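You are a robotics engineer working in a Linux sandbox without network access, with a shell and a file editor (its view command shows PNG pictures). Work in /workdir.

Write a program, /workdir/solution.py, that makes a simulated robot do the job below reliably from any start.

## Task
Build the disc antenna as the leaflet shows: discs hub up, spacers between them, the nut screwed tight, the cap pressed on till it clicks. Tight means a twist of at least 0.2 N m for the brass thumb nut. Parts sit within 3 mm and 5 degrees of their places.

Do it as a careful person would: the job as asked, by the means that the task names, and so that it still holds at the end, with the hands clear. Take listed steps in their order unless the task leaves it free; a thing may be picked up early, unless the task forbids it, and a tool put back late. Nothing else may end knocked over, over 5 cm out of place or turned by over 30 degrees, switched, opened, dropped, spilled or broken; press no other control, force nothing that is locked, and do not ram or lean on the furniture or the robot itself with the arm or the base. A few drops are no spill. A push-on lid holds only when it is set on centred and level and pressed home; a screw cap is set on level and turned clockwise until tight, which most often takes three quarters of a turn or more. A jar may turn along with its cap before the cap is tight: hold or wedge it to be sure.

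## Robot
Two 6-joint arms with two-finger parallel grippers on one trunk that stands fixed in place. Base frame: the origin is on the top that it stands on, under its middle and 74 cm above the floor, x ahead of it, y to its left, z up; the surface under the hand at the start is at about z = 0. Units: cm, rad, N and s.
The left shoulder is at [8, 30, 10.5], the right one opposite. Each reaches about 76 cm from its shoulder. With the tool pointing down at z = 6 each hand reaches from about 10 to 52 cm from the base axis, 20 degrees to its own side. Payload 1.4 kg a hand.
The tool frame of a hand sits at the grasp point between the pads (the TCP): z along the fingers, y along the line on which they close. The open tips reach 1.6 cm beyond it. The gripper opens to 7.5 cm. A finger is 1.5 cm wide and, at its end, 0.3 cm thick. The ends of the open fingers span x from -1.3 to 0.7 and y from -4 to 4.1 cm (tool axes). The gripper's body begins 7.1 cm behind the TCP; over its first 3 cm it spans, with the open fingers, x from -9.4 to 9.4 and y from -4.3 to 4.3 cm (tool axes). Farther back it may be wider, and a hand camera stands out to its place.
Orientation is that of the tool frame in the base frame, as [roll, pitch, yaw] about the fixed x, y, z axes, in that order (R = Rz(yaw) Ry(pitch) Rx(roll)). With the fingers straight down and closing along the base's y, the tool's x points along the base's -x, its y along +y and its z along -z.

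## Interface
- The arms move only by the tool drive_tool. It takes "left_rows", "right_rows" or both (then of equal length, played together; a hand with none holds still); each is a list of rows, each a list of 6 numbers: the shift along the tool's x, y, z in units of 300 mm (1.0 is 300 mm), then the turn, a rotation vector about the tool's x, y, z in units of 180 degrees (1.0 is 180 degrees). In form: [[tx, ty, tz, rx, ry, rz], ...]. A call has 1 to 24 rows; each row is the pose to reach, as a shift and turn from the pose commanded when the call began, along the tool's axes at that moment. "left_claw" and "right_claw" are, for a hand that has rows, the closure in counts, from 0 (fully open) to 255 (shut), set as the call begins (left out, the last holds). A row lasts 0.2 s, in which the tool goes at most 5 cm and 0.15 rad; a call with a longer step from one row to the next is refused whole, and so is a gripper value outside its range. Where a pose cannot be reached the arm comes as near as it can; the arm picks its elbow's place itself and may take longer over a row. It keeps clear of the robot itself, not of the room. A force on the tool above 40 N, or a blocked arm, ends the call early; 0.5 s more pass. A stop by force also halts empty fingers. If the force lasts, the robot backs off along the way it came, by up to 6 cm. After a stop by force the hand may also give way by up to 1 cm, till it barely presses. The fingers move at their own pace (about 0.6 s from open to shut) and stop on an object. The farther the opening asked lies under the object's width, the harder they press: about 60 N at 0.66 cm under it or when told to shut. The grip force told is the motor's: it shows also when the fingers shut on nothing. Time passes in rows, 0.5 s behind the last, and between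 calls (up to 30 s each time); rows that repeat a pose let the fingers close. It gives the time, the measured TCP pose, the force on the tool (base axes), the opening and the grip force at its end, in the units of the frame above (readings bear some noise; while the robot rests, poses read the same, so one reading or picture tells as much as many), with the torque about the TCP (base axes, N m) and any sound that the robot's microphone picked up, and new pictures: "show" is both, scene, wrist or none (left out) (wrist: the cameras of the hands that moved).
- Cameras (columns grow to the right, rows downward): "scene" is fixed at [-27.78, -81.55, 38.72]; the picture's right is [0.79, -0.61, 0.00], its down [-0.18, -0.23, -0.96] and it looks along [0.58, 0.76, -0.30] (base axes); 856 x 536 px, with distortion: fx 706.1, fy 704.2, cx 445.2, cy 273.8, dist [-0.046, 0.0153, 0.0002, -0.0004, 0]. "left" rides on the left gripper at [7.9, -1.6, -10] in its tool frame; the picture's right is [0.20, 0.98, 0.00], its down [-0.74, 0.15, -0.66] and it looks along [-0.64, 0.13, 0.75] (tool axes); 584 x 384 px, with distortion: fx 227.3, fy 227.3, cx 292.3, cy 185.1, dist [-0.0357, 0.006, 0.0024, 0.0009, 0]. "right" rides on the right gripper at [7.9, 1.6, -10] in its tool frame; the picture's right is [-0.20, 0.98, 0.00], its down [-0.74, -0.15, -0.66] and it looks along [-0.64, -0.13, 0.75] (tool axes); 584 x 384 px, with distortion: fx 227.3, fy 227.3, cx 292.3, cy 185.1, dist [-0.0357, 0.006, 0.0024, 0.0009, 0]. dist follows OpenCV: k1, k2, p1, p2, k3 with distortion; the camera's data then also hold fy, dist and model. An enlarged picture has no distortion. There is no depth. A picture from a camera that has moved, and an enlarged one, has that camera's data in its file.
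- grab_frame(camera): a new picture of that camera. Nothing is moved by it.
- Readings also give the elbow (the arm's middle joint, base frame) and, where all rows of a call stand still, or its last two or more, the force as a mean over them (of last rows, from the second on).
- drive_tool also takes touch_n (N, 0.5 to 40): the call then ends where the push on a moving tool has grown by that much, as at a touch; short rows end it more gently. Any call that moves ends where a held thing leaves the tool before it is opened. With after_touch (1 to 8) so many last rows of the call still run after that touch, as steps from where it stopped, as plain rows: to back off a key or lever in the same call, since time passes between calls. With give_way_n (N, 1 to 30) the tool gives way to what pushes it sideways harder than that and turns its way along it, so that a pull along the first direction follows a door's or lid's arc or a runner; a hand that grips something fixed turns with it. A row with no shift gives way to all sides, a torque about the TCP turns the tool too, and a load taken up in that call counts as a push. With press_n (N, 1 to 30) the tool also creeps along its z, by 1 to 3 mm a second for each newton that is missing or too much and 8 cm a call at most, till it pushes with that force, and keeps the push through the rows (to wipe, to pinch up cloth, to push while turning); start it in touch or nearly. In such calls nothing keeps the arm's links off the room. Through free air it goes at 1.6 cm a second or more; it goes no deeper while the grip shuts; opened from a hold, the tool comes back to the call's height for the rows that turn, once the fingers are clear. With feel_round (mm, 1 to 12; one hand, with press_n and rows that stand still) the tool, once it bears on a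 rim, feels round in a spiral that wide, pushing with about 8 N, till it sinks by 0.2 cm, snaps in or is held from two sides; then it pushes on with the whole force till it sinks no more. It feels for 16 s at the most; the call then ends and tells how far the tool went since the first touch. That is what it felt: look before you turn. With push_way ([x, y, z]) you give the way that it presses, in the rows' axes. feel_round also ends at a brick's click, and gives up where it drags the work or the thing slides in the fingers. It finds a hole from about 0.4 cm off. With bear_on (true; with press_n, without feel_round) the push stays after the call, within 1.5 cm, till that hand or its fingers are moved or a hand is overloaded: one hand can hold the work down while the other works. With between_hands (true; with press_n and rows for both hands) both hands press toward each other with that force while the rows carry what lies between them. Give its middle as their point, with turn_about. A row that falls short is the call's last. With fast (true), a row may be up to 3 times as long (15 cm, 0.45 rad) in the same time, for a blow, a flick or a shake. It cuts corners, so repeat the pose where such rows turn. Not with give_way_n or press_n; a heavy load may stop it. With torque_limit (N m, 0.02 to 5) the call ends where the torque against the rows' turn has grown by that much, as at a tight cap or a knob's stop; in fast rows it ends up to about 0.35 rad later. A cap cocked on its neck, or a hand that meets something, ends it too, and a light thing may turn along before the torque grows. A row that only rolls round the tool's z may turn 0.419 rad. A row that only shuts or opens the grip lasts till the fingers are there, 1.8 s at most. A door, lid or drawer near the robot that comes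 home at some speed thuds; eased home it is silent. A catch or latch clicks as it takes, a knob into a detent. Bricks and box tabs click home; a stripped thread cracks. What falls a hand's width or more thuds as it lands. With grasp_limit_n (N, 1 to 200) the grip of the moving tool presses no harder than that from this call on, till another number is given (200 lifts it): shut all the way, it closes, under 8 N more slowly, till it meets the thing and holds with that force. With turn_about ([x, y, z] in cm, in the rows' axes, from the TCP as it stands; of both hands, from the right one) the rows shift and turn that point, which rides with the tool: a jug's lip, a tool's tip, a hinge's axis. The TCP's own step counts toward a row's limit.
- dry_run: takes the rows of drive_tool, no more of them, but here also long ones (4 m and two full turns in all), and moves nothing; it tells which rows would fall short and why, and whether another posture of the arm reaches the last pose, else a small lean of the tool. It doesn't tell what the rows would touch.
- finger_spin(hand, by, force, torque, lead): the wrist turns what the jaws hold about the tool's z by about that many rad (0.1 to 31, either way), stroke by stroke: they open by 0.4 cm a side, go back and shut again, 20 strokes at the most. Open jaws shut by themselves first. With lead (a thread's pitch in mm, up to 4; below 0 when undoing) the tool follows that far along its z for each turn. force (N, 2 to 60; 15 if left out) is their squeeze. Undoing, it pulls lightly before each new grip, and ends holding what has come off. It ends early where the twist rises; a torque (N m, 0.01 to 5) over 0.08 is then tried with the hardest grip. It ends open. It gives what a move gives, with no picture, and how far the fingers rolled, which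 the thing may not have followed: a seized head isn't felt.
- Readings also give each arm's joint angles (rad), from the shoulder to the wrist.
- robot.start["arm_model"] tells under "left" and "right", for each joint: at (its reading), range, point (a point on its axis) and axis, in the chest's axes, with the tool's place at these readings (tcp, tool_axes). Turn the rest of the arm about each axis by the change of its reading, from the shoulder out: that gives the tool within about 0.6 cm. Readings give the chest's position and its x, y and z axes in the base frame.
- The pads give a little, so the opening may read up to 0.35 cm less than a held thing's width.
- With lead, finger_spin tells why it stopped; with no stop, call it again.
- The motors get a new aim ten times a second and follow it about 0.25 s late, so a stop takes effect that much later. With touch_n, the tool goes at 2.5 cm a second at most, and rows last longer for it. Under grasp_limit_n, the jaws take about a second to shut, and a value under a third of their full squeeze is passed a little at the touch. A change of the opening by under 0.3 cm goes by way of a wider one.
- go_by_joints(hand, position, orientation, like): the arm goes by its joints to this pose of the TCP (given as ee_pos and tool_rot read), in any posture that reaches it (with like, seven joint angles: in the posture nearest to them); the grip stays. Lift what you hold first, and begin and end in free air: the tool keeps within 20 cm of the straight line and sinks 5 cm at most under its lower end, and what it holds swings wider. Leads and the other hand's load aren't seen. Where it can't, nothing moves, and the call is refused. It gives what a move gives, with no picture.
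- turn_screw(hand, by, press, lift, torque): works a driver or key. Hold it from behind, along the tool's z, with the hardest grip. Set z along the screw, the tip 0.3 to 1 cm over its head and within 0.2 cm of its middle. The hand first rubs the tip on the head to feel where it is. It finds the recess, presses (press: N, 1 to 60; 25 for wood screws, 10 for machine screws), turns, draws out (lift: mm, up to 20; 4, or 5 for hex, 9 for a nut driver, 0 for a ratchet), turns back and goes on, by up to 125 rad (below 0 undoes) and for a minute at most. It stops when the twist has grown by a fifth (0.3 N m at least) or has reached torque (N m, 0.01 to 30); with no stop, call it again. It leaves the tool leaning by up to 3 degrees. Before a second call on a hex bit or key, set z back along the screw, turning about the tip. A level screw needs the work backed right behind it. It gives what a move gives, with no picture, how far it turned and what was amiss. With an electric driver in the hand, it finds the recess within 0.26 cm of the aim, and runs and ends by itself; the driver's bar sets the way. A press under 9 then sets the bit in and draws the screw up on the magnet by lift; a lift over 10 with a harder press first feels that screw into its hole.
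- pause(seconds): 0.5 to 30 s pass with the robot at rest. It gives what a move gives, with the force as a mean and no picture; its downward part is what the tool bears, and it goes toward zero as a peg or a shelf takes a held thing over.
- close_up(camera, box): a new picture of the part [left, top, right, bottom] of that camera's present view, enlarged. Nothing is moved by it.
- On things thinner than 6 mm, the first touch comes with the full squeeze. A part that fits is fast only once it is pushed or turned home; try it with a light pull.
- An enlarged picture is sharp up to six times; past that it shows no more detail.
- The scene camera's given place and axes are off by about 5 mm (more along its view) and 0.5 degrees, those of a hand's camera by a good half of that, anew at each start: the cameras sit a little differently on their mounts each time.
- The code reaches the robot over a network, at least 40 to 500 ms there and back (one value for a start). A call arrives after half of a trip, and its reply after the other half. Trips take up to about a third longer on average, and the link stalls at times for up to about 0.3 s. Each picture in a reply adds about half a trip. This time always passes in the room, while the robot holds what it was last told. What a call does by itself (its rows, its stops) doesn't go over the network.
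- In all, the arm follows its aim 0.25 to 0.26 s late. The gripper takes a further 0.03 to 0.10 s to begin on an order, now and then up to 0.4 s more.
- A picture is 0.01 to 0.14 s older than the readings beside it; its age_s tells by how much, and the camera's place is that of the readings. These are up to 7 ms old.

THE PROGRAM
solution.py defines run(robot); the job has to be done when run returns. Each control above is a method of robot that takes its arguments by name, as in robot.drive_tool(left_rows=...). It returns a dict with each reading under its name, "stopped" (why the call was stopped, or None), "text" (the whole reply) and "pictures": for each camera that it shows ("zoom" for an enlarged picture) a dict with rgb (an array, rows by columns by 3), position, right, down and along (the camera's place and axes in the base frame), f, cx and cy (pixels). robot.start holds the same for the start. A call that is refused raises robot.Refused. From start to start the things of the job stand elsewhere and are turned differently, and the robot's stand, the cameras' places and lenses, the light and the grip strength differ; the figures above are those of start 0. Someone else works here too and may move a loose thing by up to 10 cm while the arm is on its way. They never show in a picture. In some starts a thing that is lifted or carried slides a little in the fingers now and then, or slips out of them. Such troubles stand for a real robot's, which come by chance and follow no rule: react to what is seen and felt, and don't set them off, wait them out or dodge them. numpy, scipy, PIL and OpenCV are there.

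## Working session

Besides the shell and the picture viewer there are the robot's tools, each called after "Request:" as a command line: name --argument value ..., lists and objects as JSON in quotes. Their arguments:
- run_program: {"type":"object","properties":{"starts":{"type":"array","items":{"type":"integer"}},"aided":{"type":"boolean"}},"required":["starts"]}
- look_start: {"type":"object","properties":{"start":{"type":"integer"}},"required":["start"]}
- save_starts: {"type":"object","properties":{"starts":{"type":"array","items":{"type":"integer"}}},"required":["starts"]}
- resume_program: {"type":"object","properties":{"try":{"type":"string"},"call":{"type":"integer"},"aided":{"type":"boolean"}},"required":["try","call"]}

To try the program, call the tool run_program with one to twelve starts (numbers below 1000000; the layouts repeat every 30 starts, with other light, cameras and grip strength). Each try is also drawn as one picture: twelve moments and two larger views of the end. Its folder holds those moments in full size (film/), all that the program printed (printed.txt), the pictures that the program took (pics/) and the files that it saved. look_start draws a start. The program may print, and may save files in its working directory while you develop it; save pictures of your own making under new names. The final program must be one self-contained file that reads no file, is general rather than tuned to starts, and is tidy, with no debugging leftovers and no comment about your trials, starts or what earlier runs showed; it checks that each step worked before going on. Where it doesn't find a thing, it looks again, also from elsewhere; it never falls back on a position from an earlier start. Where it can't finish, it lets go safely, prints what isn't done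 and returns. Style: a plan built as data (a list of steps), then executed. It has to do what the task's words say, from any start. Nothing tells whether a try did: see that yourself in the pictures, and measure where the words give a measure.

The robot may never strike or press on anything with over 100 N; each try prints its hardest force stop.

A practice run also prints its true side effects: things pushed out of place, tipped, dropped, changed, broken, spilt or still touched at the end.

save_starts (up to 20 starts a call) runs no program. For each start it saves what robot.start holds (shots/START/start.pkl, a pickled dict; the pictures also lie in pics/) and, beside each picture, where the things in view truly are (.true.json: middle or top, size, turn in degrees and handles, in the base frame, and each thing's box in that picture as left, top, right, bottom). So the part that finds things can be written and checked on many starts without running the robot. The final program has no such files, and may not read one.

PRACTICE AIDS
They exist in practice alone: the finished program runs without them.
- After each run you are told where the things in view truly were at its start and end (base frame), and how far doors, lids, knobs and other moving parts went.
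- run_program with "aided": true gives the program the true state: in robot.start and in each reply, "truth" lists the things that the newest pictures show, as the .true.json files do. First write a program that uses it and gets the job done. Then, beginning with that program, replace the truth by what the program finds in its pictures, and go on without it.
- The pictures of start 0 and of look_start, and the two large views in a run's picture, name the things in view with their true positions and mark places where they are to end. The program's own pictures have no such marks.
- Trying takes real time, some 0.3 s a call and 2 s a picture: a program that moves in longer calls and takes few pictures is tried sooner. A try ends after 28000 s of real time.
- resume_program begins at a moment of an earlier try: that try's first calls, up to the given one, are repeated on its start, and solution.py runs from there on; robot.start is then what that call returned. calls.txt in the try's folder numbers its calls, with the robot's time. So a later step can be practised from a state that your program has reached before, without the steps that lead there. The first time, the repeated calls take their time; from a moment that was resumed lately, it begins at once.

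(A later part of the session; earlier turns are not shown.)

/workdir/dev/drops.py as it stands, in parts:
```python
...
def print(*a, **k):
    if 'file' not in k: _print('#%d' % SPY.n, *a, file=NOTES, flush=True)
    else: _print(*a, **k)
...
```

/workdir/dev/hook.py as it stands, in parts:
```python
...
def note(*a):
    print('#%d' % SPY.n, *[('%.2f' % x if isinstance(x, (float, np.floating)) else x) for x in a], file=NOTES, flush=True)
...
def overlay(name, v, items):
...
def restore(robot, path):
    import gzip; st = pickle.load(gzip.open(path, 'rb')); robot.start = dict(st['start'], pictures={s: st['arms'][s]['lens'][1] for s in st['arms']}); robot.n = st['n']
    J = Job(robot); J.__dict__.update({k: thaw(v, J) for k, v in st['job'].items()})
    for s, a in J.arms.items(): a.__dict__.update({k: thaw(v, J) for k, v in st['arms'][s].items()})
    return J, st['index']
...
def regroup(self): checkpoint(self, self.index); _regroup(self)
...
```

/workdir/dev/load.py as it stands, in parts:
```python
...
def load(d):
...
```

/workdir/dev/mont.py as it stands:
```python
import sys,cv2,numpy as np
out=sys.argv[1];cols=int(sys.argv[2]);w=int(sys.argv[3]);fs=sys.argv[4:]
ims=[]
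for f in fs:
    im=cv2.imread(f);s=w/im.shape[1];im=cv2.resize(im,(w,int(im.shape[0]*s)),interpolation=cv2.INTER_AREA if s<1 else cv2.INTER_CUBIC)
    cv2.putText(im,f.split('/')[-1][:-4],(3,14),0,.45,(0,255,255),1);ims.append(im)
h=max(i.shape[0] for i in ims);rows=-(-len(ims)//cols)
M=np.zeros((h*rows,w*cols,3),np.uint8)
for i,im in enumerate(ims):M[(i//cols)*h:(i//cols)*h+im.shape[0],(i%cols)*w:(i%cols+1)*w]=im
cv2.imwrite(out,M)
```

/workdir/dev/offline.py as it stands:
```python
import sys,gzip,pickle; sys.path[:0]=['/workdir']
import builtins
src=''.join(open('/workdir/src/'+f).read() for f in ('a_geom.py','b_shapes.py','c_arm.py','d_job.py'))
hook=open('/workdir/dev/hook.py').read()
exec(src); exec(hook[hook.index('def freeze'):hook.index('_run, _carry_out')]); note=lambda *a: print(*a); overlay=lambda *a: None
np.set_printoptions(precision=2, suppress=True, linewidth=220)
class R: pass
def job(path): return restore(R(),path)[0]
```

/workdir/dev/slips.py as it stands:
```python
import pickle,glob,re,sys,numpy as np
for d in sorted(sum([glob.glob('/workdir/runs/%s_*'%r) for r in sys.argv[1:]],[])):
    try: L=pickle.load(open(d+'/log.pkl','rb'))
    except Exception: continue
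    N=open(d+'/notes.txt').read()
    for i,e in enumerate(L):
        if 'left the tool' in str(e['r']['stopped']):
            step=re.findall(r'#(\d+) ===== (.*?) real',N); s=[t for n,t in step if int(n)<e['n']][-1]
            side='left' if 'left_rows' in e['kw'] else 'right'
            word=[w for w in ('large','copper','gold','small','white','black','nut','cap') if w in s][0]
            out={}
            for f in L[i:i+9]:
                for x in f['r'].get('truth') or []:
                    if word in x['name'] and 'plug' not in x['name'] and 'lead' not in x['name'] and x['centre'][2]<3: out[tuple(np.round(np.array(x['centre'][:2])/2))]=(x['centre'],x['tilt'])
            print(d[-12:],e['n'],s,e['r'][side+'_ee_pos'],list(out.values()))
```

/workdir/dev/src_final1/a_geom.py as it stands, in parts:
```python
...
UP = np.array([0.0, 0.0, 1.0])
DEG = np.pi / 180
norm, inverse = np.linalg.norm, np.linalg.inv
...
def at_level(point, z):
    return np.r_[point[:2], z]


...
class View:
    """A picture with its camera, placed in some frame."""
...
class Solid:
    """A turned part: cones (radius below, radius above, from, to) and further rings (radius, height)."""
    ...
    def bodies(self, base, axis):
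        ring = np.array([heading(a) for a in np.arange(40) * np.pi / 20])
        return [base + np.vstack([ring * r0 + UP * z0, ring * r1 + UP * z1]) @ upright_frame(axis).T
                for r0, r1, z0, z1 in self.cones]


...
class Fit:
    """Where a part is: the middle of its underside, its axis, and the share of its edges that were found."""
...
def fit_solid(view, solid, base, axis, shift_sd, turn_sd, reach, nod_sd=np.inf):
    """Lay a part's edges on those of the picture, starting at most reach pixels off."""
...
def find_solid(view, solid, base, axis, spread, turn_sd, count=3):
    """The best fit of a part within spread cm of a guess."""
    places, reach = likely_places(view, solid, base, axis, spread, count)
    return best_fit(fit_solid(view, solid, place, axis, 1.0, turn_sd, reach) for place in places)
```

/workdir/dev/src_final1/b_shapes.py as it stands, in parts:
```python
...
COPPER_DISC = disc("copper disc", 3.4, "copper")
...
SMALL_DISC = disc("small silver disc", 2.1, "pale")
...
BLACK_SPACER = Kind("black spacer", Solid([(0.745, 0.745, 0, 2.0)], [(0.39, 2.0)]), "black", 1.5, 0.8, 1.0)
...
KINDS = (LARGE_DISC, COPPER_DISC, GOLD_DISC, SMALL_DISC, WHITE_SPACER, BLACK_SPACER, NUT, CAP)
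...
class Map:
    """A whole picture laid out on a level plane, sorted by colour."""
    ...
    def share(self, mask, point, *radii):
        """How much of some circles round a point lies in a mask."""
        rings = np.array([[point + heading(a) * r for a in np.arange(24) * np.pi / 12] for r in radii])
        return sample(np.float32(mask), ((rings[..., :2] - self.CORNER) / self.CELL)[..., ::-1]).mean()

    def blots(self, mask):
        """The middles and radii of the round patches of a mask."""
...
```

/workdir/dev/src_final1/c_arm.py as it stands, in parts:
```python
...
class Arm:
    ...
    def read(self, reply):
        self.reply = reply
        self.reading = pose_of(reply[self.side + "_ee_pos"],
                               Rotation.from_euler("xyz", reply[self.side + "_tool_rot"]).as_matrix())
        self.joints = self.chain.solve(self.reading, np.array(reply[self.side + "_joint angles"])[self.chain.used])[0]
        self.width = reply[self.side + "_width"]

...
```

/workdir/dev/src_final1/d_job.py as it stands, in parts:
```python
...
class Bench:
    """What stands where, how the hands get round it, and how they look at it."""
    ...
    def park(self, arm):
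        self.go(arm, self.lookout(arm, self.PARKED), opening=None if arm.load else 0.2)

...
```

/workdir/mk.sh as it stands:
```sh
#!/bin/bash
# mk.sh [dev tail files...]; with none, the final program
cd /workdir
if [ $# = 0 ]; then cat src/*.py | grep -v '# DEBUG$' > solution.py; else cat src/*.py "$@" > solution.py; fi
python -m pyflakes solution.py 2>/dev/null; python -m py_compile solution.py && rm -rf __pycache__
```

```bash
cd /workdir && python dev/slips.py 033 038 039 041 043 2>&1 | cut -c1-200; python - <<'E'
import pickle,numpy as np
np.set_printoptions(precision=2,suppress=True,linewidth=200)
s=pickle.load(open('/workdir/shots/0/start.pkl','rb'))
print(np.array(s['arm_model']['right']['range']))
E
awk '{n=substr($1,2)+0} n>=976&&n<=1010' runs/046_start182/notes.txt | grep -v learn | cut -c1-120; awk '{n=substr($1,2)+0} n>=775&&n<=811' runs/046_start193/notes.txt | cut -c1-120 | grep -v learn | tail -22
```

```text
/033_start62 569 put on the nut [34.06, -39.69, 24.58] [([36.5, -40.5, 1.1], 0)]
/033_start63 67 put on the large silver disc [39.95, 22.35, 7.81] [([40.8, 22.5, 1.0], 0)]
/033_start75 326 put on the first small silver disc [45.04, 10.76, 24.56] [([40.1, 19.3, 0.6], 0), ([33.4, 32.9, 1.0], 0), ([42.4, -18.5, 1.0], 0)]
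038_start102 415 put on the second black spacer [31.76, -31.39, 24.66] [([31.0, -37.3, 1.1], 90), ([29.8, -21.5, 1.4], 0)]
/039_start66 69 put on the large silver disc [40.26, 26.75, 7.6] [([41.3, 26.7, 1.0], 0)]
/039_start68 198 put on the second white spacer [23.34, 10.45, 25.0] [([24.1, 4.5, 0.6], 0)]
/039_start68 369 put on the first small silver disc [27.74, 25.65, 24.06] [([17.7, 31.9, 1.0], 0), ([29.9, 33.3, 1.0], 0), ([32.5, -13.7, 1.0], 0)]
041_start123 559 put on the nut [42.91, -37.64, 24.96] [([37.7, -34.7, 1.6], 90)]
041_start124 268 put on the gold disc [33.74, 31.71, 25.02] [([30.6, 34.5, 1.0], 0)]
041_start125 548 put on the nut [31.91, -35.57, 4.54] [([32.5, -35.7, 1.1], 0)]
[[-2.58  3.02]
 [-1.54  2.06]
 [ 0.    0.  ]
 [ 0.03  3.05]
 [-1.54  1.54]
 [ 0.03  3.11]
 [-2.06  2.06]]
#976 askew 0.25 [0.19 0.52 1.26] [-0.1  -0.38  0.92] upright 0.25
#976 inspect small silver disc score 0.25 [ 1.66 -0.15 -1.5 ] [ 1.44 -1.41] True
#980 sighting 1.78 [ 33.31 -40.08   0.4 ]
#981 askew 0.20 [ 0.51 -0.42  0.65] [0.21 0.6  0.77] upright 0.24
#981 inspect small silver disc score 0.24 [ 1.07 -0.02 -1.61] [5.39 4.09] True
#986 sighting 0.60 [29.82  1.87  0.  ]
#987 askew 0.34 [-0.49  0.85 -0.27] [-0.01 -0.    1.  ] upright 0.55
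#987 inspect small silver disc score 0.55 [-0.64  0.99  0.97] [-0.43 -0.01] True
#991 sighting 0.65 [29.51  1.73  0.  ]
#992 askew 0.39 [-0.24  1.21 -0.15] [-0.02  0.    1.  ] upright 0.54
#992 inspect small silver disc score 0.54 [-0.22  1.02  0.78] [-0.51 -0.05] True
#994 sighting 0.65 [29.95  2.13  0.  ]
#995 askew 0.35 [-0.52  0.86 -0.2 ] [ 0.01 -0.    1.  ] upright 0.55
#995 inspect small silver disc score 0.55 [-0.58  0.89  0.91] [-0.28 -0.07] True
#999 sighting 0.64 [29.64  1.73  0.  ]
#1000 askew 0.41 [-0.3   1.08 -0.27] [-0.   -0.07  1.  ] upright 0.54
#1000 inspect small silver disc score 0.54 [-0.32  0.98  0.79] [-0.59 -0.02] True
#1004 sighting 0.66 [29.43  1.92  0.  ]
#1005 askew 0.54 [-0.14  0.98  0.95] [0.   0.01 1.  ] upright 0.54
#1005 inspect small silver disc score 0.54 [-0.14  0.98  0.95] [-0.46  0.27] True
#1010 put on the third small silver disc: no small silver disc is in sight and in reach
#782 sighting 1.73 [ 38.7  -29.83   0.4 ]
#783 askew 0.24 [ 0.67 -0.42  0.11] [-0.23  0.3   0.92] upright 0.28
#783 inspect small silver disc score 0.28 [ 1.74  0.12 -1.29] [-0.84 -6.05] True
#786 sighting 0.20 [33.75 19.73  0.4 ]
#787 askew 0.55 [-0.79  0.37  0.99] [-0.    0.01  1.  ] upright 0.55
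#787 inspect small silver disc score 0.55 [-0.79  0.37  0.99] [-0.53 -0.26] True
#789 sighting 0.64 [33.27 19.85  0.4 ]
#790 askew 0.52 [-0.3   0.43  1.06] [0.   0.01 1.  ] upright 0.52
#790 inspect small silver disc score 0.52 [-0.3   0.43  1.06] [-0.68  0.16] True
#794 sighting 0.15 [33.75 19.98  0.4 ]
#795 askew 0.55 [-0.71  0.36  0.97] [-0.01  0.01  1.  ] upright 0.54
#795 inspect small silver disc score 0.54 [-0.71  0.36  0.97] [-0.38 -0.41] True
#797 sighting 0.77 [33.27 19.98  0.4 ]
#798 askew 0.51 [-0.3   0.38  1.03] [0.01 0.01 1.  ] upright 0.50
#798 inspect small silver disc score 0.50 [-0.3   0.38  1.04] [-0.29  0.47] True
#804 sighting 0.14 [33.29 20.01  0.4 ]
#805 askew 0.51 [-0.3   0.29  1.05] [0.01 0.01 1.  ] upright 0.51
#805 inspect small silver disc score 0.51 [-0.3   0.29  1.05] [-0.72  0.41] True
#809 sighting 0.46 [33.64 19.53  0.4 ]
#810 askew 0.55 [-0.43  0.68  0.93] [-0.    0.01  1.  ] upright 0.55
#810 inspect small silver disc score 0.55 [-0.43  0.68  0.93] [-0.54 -0.15] True
#811 put on the third small silver disc: no small silver disc is in sight and in reach
```

```bash
cd /workdir && cat dev/dims.py | head -30; cat > dev/t_askew.py <<'E'
exec(open('/workdir/dev/offline.py').read())
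def saved(f):
    d=pickle.load(open(f,'rb')); p=d['picture']
    p['rgb']=cv2.imdecode(p['rgb'],1); d['blocked']=np.unpackbits(d['blocked']).reshape(p['rgb'].shape[:2])
    v=View(p,d['eye'],d['axes']); v.blocked=np.float32(d['blocked']); v.tool=d['tool']
    return v,[Fit(*x) for x in d['fits']]
if __name__=='__main__':
  for run,a,b in (('181',538,540),('181',549,551),('187',545,547)):
    _,(f,)=saved(f'runs/046_start{run}/o{a:04d}_inspect.pkl'); v,_=saved(f'runs/046_start{run}/o{b:04d}_inspect.pkl')
    s=BLACK_SPACER.solid
    for count in (1,3):
        g=find_solid(v,s,f.base,f.axis,1.5,10*DEG,count); h=fit_solid(v,s,g.base,g.axis,1.0,10*DEG,6)
        print(run,count,f.base,f.axis,'->',g.base,g.axis,round(g.score,2),h.base,round(h.score,2),np.vstack(s.bodies(h.base,h.axis))[:,2].min())
E
python dev/t_askew.py
```

```text
import sys;sys.path[:0]=['/workdir/dev']
from load import *
exec(open('/workdir/src/a_geom.py').read()+open('/workdir/src/b_shapes.py').read())
np.set_printoptions(precision=3,suppress=True,linewidth=200)
def view(p): return View(p,p['position'],np.stack([p['right'],p['down'],p['along']],1))
def disc(r): return Solid([(r,r,0,.15),(.8,.8,.15,1.2)],[(.36,1.2)])
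S={'large silver disc':disc(4.8),'copper disc':disc(3.4),'gold disc':disc(2.7),'small silver disc':disc(2.1),
'short white spacer':Solid([(.75,.75,0,1.1)],[(.36,1.1)]),'long black spacer':Solid([(.75,.75,0,2.)],[(.36,2.)]),
'brass thumb nut':Solid([(.8,.8,0,.4),(1.3,1.3,.4,1.4)],[(.33,1.4)]),'red tip cap':Solid([(.7,.7,0,1.35),(.7,.5,1.35,1.6)])}
def draw(v,solid,fit,k=2,col=(255,0,255)):
    im=cv2.resize(v.picture['rgb'][...,::-1],None,fx=k,fy=k,interpolation=cv2.INTER_CUBIC)
    P,_=solid.edges(fit.base,fit.axis,v.eye,6/v.scale(fit.base))
    px=(v.project(P)+.5)*k-.5
    for x,y in px: cv2.circle(im,(int(x*16),int(y*16)),12,col,-1,cv2.LINE_AA,4)
    lo=np.maximum(px.min(0)-20,0).astype(int);hi=(px.max(0)+20).astype(int)
    return im[lo[1]:hi[1],lo[0]:hi[0]]
def mont(ims,f,cols=4,w=400,h=300):
    M=np.zeros((-(-len(ims)//cols)*h,cols*w,3),np.uint8)
    for i,im in enumerate(ims):
        if im.size==0: continue
        s=min(w/im.shape[1],h/im.shape[0]);im=cv2.resize(im,None,fx=s,fy=s,interpolation=cv2.INTER_AREA if s<1 else cv2.INTER_CUBIC)[:h,:w]
        M[i//cols*h:i//cols*h+im.shape[0],i%cols*w:i%cols*w+im.shape[1]]=im
    cv2.imwrite(f,M)
181 1 [ 39.8  -43.31   0.58] [-0.22 -0.98 -0.  ] -> [ 39.73 -43.33   1.  ] [-0.23 -0.97 -0.  ] 0.8 [ 39.73 -43.33   1.  ] 0.8 0.25335893867360093
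181 3 [ 39.8  -43.31   0.58] [-0.22 -0.98 -0.  ] -> [ 39.73 -43.33   1.  ] [-0.23 -0.97 -0.  ] 0.8 [ 39.73 -43.33   1.  ] 0.8 0.25335893867360093
181 1 [ 39.87 -43.26   0.55] [-0.22 -0.98 -0.01] -> [ 39.74 -43.31   0.87] [-0.23 -0.97  0.01] 0.83 [ 39.74 -43.33   1.  ] 0.86 0.2621086970960339
181 3 [ 39.87 -43.26   0.55] [-0.22 -0.98 -0.01] -> [ 39.74 -43.3    0.84] [-0.23 -0.97  0.01] 0.84 [ 39.74 -43.33   1.01] 0.86 0.2626754111771782
187 1 [35.54 -9.72  0.79] [ 0.21 -0.97  0.15] -> [ 35.51 -10.04   1.26] [ 0.2  -0.96  0.17] 0.84 [ 35.51 -10.04   1.26] 0.84 0.5258102216281773
187 3 [35.54 -9.72  0.79] [ 0.21 -0.97  0.15] -> [ 35.51 -10.04   1.26] [ 0.2  -0.96  0.17] 0.84 [ 35.51 -10.04   1.26] 0.84 0.5258102216281773
```

```bash
cd /workdir && cat >> dev/hook.py <<'E'
_sightings = Map.sightings
def sightings(self):
    if getattr(SPY, 'keep', False): overlay('survey', self.view, [])
    return _sightings(self)
Map.sightings = sightings
_find_part = Bench.find_part
def find_part(self, arm, kind):
    SPY.keep = kind in self.upset and self.attempt < 2
    return _find_part(self, arm, kind)
Bench.find_part = find_part
E
cat > dev/tail.py <<'E'
def main(robot):
    J, index = restore(robot, '/workdir/runs/046_start182/cp0194.gz'); J.attempt = 1; J.index = index
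    J.regroup()
    for a in ('right', 'left'):
        note(J.find_part(J.arms[a], COPPER_DISC)); J.park(J.arms[a])
E
./mk.sh dev/hook.py dev/tail.py; ls runs/046_start182 | grep cp0 | tr '\n' ' '
```

```text
cp0000.gz cp0008.gz cp0016.gz cp0031.gz cp0043.gz cp0060.gz cp0110.gz cp0127.gz cp0176.gz cp0193.gz cp0241.gz cp0288.gz cp0335.gz cp0382.gz cp0384.gz cp0424.gz cp0471.gz cp0483.gz cp0504.gz cp0556.gz cp0573.gz cp0620.gz cp0637.gz cp0689.gz cp0706.gz cp0753.gz cp0798.gz cp0870.gz cp0911.gz cp0958.gz 
```

```bash
cd /workdir && sed -i 's/cp0194/cp0193/' dev/tail.py && ./mk.sh dev/hook.py dev/tail.py
```

```text
(no output)
```

Request:
resume_program --try "046_start182" --call 193 --aided true

```text
start 182: the program ran to its end; ended at 347 s after 48 calls; force stops 0; side effects: none; picture: runs/047_start182/film.png
truly, at the start (base frame, cm): antenna foot middle [21.3, -12.8, 10.4], turned 173.0 degrees; large silver disc middle [30.8, 23.8, 1.0], turned -85.0 degrees; short white spacer middle [17.8, -32.5, 1.0], turned -90.0 degrees; copper disc middle [32.8, 13.4, 1.0], turned -85.0 degrees; gold disc middle [19.0, 24.0, 1.0], turned -85.0 degrees; small silver disc middle [19.1, 11.8, 1.0], turned -85.0 degrees; long black spacer middle [24.4, -32.5, 1.4], turned -90.0 degrees; small silver disc middle [23.6, 17.2, 1.0], turned -85.0 degrees; long black spacer middle [24.4, -39.5, 1.4], turned -90.0 degrees; small silver disc middle [34.2, -34.4, 1.0], turned -157.0 degrees; brass thumb nut middle [33.7, -40.1, 1.1], turned 156.0 degrees; red tip cap middle [32.4, -46.9, 1.2], turned -90.0 degrees; blue test lead middle [28.0, 37.5, 0.3]; spacer tray middle [25.6, -39.5, 0.6], turned -90.0 degrees; disc tray middle [25.7,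 18.6, 0.6], turned -85.0 degrees; grey test lead middle [28.0, 43.5, 0.3]
truly, at the end (base frame, cm): antenna foot middle [21.3, -12.8, 10.4], turned 173.0 degrees; large silver disc middle [21.3, -12.8, 3.2], turned -138.0 degrees; short white spacer middle [21.4, -12.8, 4.4], turned -106.0 degrees; copper disc middle [28.0, -7.9, 2.0], turned -108.0 degrees; short white spacer middle [32.6, -16.1, 0.7], turned -76.0 degrees; gold disc middle [19.0, 24.0, 1.0], turned -85.0 degrees; long black spacer middle [17.8, -46.5, 1.4], turned -90.0 degrees; small silver disc middle [19.1, 11.8, 1.0], turned -85.0 degrees; long black spacer middle [24.4, -32.5, 1.4], turned -90.0 degrees; small silver disc middle [23.6, 17.2, 1.0], turned -85.0 degrees; long black spacer middle [24.4, -39.5, 1.4], turned -90.0 degrees; small silver disc middle [34.2, -34.4, 1.0], turned -157.0 degrees; brass thumb nut middle [33.7, -40.1, 1.1], turned 156.0 degrees; red tip cap middle [32.4, -46.9, 1.2], turned -90.0 degrees; spacer tray middle [25.6, -39.5, 0.6], turned -90.0 degrees; blue test plug middle [15.9, 39.5, 0.6], turned 90.0 degrees
```

```bash
cd /workdir && ls runs/047_start182/*survey.jpg | wc -l; python dev/mont.py /tmp/m.jpg 4 400 $(ls runs/047_start182/*survey.jpg | sed -n '3,10p;13p;17,20p' | head -12)
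```

```text
20
```

View /tmp/m.jpg

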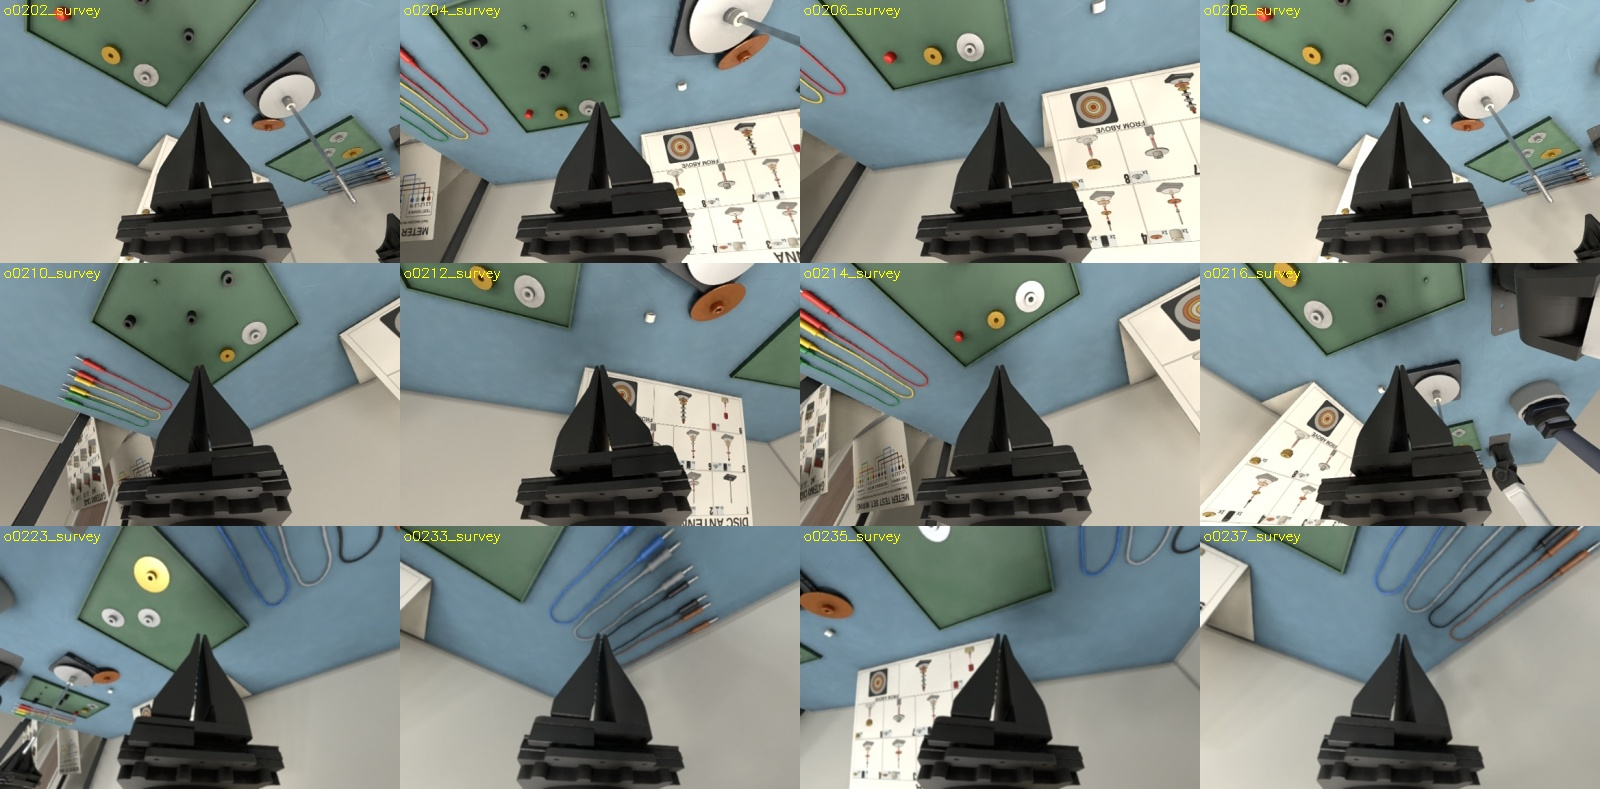

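```bash
cd /workdir && cat > dev/t_s.py <<'E'
exec(open('/workdir/dev/t_askew.py').read().split("if __name__")[0])
import glob
for f in sorted(glob.glob('runs/047_start182/*survey.pkl')):
    v,_=saved(f); m=Map(v,1.0)
    for colour,mask in (('copper',m.masks['copper']),('any',m.seen & ~m.masks["tray"] & ~m.masks["table"])):
      for p,r in m.blots(mask):
        if norm(p[:2]-[28,-7.9])<4:
            print(f[-15:-11],colour,p,round(r,2),[round(float(m.share(k,p,1.3*r+.6,1.3*r+1.3)),2) for k in (mask,m.masks['tray'],m.masks['table'],m.seen,m.masks['black'])])
E
python dev/t_s.py
```

```text
0198 copper [26.88 -6.25  1.  ] 1.46 [0.2, 0.0, 0.46, 0.75, 0.07]
0198 any [27.   -6.12  1.  ] 1.64 [0.18, 0.0, 0.57, 0.75, 0.03]
0202 copper [27.25 -6.5   1.  ] 1.46 [0.28, 0.0, 0.34, 0.72, 0.06]
0202 copper [28.38 -8.75  1.  ] 1.44 [0.16, 0.0, 0.52, 0.73, 0.08]
0202 any [27.38 -6.25  1.  ] 1.67 [0.28, 0.0, 0.45, 0.73, 0.07]
0202 any [28.5 -8.5  1. ] 1.65 [0.19, 0.0, 0.54, 0.73, 0.04]
0204 copper [27.25 -6.75  1.  ] 1.46 [0.25, 0.0, 0.45, 0.75, 0.04]
0204 copper [28.25 -8.62  1.  ] 1.4 [0.17, 0.0, 0.52, 0.73, 0.1]
0204 any [27.62 -7.    1.  ] 1.59 [0.33, 0.0, 0.41, 0.75, 0.05]
0208 copper [28.25 -8.5   1.  ] 1.45 [0.16, 0.0, 0.52, 0.72, 0.12]
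0208 copper [27.25 -6.5   1.  ] 1.39 [0.28, 0.0, 0.32, 0.72, 0.09]
0208 any [28.5 -8.5  1. ] 1.67 [0.17, 0.0, 0.58, 0.75, 0.08]
0208 any [27.38 -6.25  1.  ] 1.64 [0.29, 0.0, 0.44, 0.73, 0.06]
0212 copper [27.75 -8.25  1.  ] 2.2 [0.15, 0.0, 0.56, 0.75, 0.06]
0212 any [27.75 -8.12  1.  ] 2.31 [0.15, 0.0, 0.6, 0.75, 0.02]
0223 copper [28.   -7.88  1.  ] 2.48 [0.12, 0.0, 0.54, 0.75, 0.22]
0223 any [28.25 -7.5   1.  ] 2.85 [0.14, 0.0, 0.65, 0.79, 0.09]
0230 copper [27.88 -7.62  1.  ] 2.48 [0.1, 0.0, 0.56, 0.77, 0.18]
0230 any [28.12 -7.5   1.  ] 2.82 [0.11, 0.0, 0.65, 0.76, 0.08]
0235 copper [28.   -8.38  1.  ] 2.79 [0.08, 0.0, 0.6, 0.76, 0.13]
0235 any [28.12 -8.25  1.  ] 3.0 [0.1, 0.0, 0.69, 0.79, 0.12]
```

```bash
cd /workdir && cat dev/dropfail.py; cat > dev/droptilt.py <<'E'
import pickle,glob,re,sys,numpy as np,collections
out=collections.defaultdict(list)
for d in sorted(sum([glob.glob('/workdir/runs/%s_*'%r) for r in sys.argv[1:]],[])):
    L=pickle.load(open(d+'/log.pkl','rb')); N=open(d+'/notes.txt').read()
    for n,name in re.findall(r'#(\d+) DROP (\D+) ',N):
        word=[w for w in ('large','copper','gold','small','white','black','nut','cap') if w in name][0]
        tilts=set()
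        for f in L[int(n)+1:int(n)+25]:
            for x in f['r'].get('truth') or []:
                if word in x['name'] and 'plug' not in x['name'] and 'lead' not in x['name'] and x['centre'][2]<3 and x['tilt']>3: tilts.add(int(x['tilt']))
        out[word].append(max(tilts,default=0))
for k,v in out.items(): print(k,v)
E
python dev/droptilt.py 046
```

```text
import pickle,glob,re,sys,numpy as np
for d in sorted(glob.glob('/workdir/runs/%s_*'%sys.argv[1])):
    N=open(d+'/notes.txt').read(); L=pickle.load(open(d+'/log.pkl','rb'))
    print(d[-12:],'drops',N.count('DROP'))
    for sec in re.split(r'(?=#\d+ =====)',N):
        if 'FAILED' not in sec: continue
        n0,s=re.match(r'#(\d+) ===== (.*?) real',sec).groups(); n1=int(re.search(r'#(\d+) FAILED',sec)[1])
        word=[w for w in ('large','copper','gold','small','white','black','nut','cap') if w in s][0]
        out={}
        for f in L[max(int(n0),n1-45):n1]:
            for x in f['r'].get('truth') or []:
                if word in x['name'] and 'plug' not in x['name'] and 'lead' not in x['name'] and x['centre'][2]<4: out[tuple(np.round(np.array(x['centre'][:2])/2))]=(x['centre'],x['tilt'])
        print('  ',n0,n1,s,list(out.values()))
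        for l in re.findall(r'#(\d+) '+re.escape(s)+r': (.*)',sec): print('        ',l[0],l[1][:100])
large [6, 0, 5, 8, 10, 0, 4, 0]
white [0, 0, 90, 180, 0, 0, 0, 0, 90, 180, 180, 0, 0, 0, 0]
copper [0, 26, 0, 0, 15, 6, 0, 0]
gold [0, 14, 0, 0, 13, 0, 0, 0]
black [0, 90, 180, 90, 90, 180, 0, 0, 0, 0, 99, 90, 90, 0, 90, 0, 0, 0, 0, 0, 0, 0]
small [0, 0, 0, 180, 180, 0, 0, 0, 0, 0, 23, 0, 0, 180, 180, 180, 0, 0, 180, 0, 0, 0]
nut [0, 0, 0, 0, 0, 0, 0, 0]
cap [0, 0, 0, 0, 0, 0, 0, 0]
```

```bash
cd /workdir && cat > dev/t_h.py <<'E'
exec(open('/workdir/dev/t_askew.py').read().split("if __name__")[0])
import glob,re
HUB = Solid(SMALL_DISC.solid.cones[1:])
rows=[]
for d in sorted(glob.glob('runs/046_*')):
    N=open(d+'/notes.txt').read()
    for n,name,sc in re.findall(r'#(\d+) askew .*\n#\d+ inspect (.* disc) score (\S+)',N):
        if float(sc)<0.45: continue
        kind=[k for k in KINDS if k.name==name][0]; s=kind.solid
        v,(f,)=saved(f'{d}/o{int(n):04d}_inspect.pkl')
        g=find_solid(v,s,at_level(f.base,0.4+s.height),-UP,1.5,3*DEG)
        h=fit_solid(v,HUB,g.base+g.axis*0.15,-g.axis,0.05,0.5*DEG,3)
        rows.append((round(h.score,2),round(g.score,2),round(g.base[2],2),float(sc),round(f.base[2],2),name[:6],d[-3:],n))
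rows.sort()
seen={}
for r in rows:
    k=(r[5],r[6],round(r[0]*10))
    if k in seen: continue
    seen[k]=1; print(*r)
E
time python dev/t_h.py
```

```text
0.0 0.11 3.39 0.66 -5.21 copper 182 360
0.02 0.9 1.57 0.54 1.4 small  190 859
0.03 0.91 1.57 0.54 1.42 small  196 986
0.04 0.82 1.58 0.5 1.43 small  193 644
0.04 0.89 1.03 0.53 0.88 small  182 774
0.06 0.12 1.44 0.65 -5.17 copper 182 219
0.06 0.91 1.5 0.55 1.33 small  193 602
0.06 0.92 1.52 0.56 1.35 small  196 1005
0.08 0.91 1.11 0.55 0.96 small  182 804
0.1 0.93 1.57 0.58 1.43 small  190 894
0.23 0.42 1.44 0.46 -1.78 small  193 765
0.25 0.49 1.55 0.82 0.55 gold d 182 516
0.25 0.76 -5.51 0.57 -5.24 copper 182 205
0.26 0.77 -5.25 0.51 -4.46 copper 182 252
0.27 0.43 0.59 0.45 -0.01 small  196 849
0.33 0.44 -1.4 0.82 0.92 small  187 859
0.35 0.31 -1.18 0.59 -5.17 copper 182 304
0.52 0.67 1.32 0.88 0.88 copper 190 202
0.7 0.9 0.21 0.81 -0.01 small  181 807
0.71 0.96 0.11 0.87 -0.06 copper 184 207
0.72 0.95 0.6 0.86 0.37 small  184 716
0.73 0.88 0.56 0.81 0.32 small  187 808
0.74 0.95 0.59 0.86 0.34 small  193 606
0.75 0.83 1.18 0.78 0.99 large  184 81
0.75 0.93 0.5 0.85 0.3 small  196 610
0.75 0.95 0.57 0.86 0.33 small  193 653
0.76 0.85 0.15 0.8 -0.05 small  200 575
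0.76 0.85 0.96 0.8 0.77 copper 193 196
0.76 0.88 0.52 0.8 0.4 small  182 649
0.76 0.91 1.29 0.85 1.07 small  184 736
0.76 0.93 0.59 0.85 0.36 small  181 787
0.76 0.94 0.56 0.85 0.34 small  190 817
0.77 0.91 0.52 0.84 0.35 gold d 182 490
0.77 0.95 0.12 0.89 -0.05 large  182 71
0.77 0.95 0.23 0.88 0.06 large  200 68
0.78 0.87 0.61 0.82 0.38 small  187 786
0.78 0.91 0.81 0.85 0.63 gold d 190 412
0.78 0.95 0.53 0.87 0.33 gold d 193 322
0.78 0.96 0.52 0.89 0.24 gold d 200 320
0.78 0.96 1.45 0.9 1.29 large  181 68
0.78 0.97 0.21 0.88 0.03 copper 200 194
0.8 0.91 1.55 0.86 1.38 large  196 78
0.8 0.94 0.53 0.89 0.36 copper 196 209
0.8 0.96 0.56 0.9 0.37 copper 181 194
0.81 0.86 0.58 0.85 0.42 large  187 84
0.81 0.93 0.51 0.88 0.35 gold d 196 354
0.81 0.94 0.7 0.87 0.49 large  193 70
0.81 0.95 0.31 0.89 0.08 copper 187 212
0.84 0.88 0.58 0.85 0.44 gold d 187 342
0.84 0.94 0.62 0.86 0.44 gold d 184 345
0.86 0.9 0.46 0.87 0.31 gold d 181 322
0.87 0.86 0.48 0.85 0.4 small  181 450
0.87 0.93 0.54 0.85 0.44 small  187 470
0.88 0.87 0.43 0.84 0.33 small  190 648
0.89 0.92 1.4 0.88 1.22 large  190 72
real	0m14.005s
user	0m13.314s
sys	0m0.253s
```

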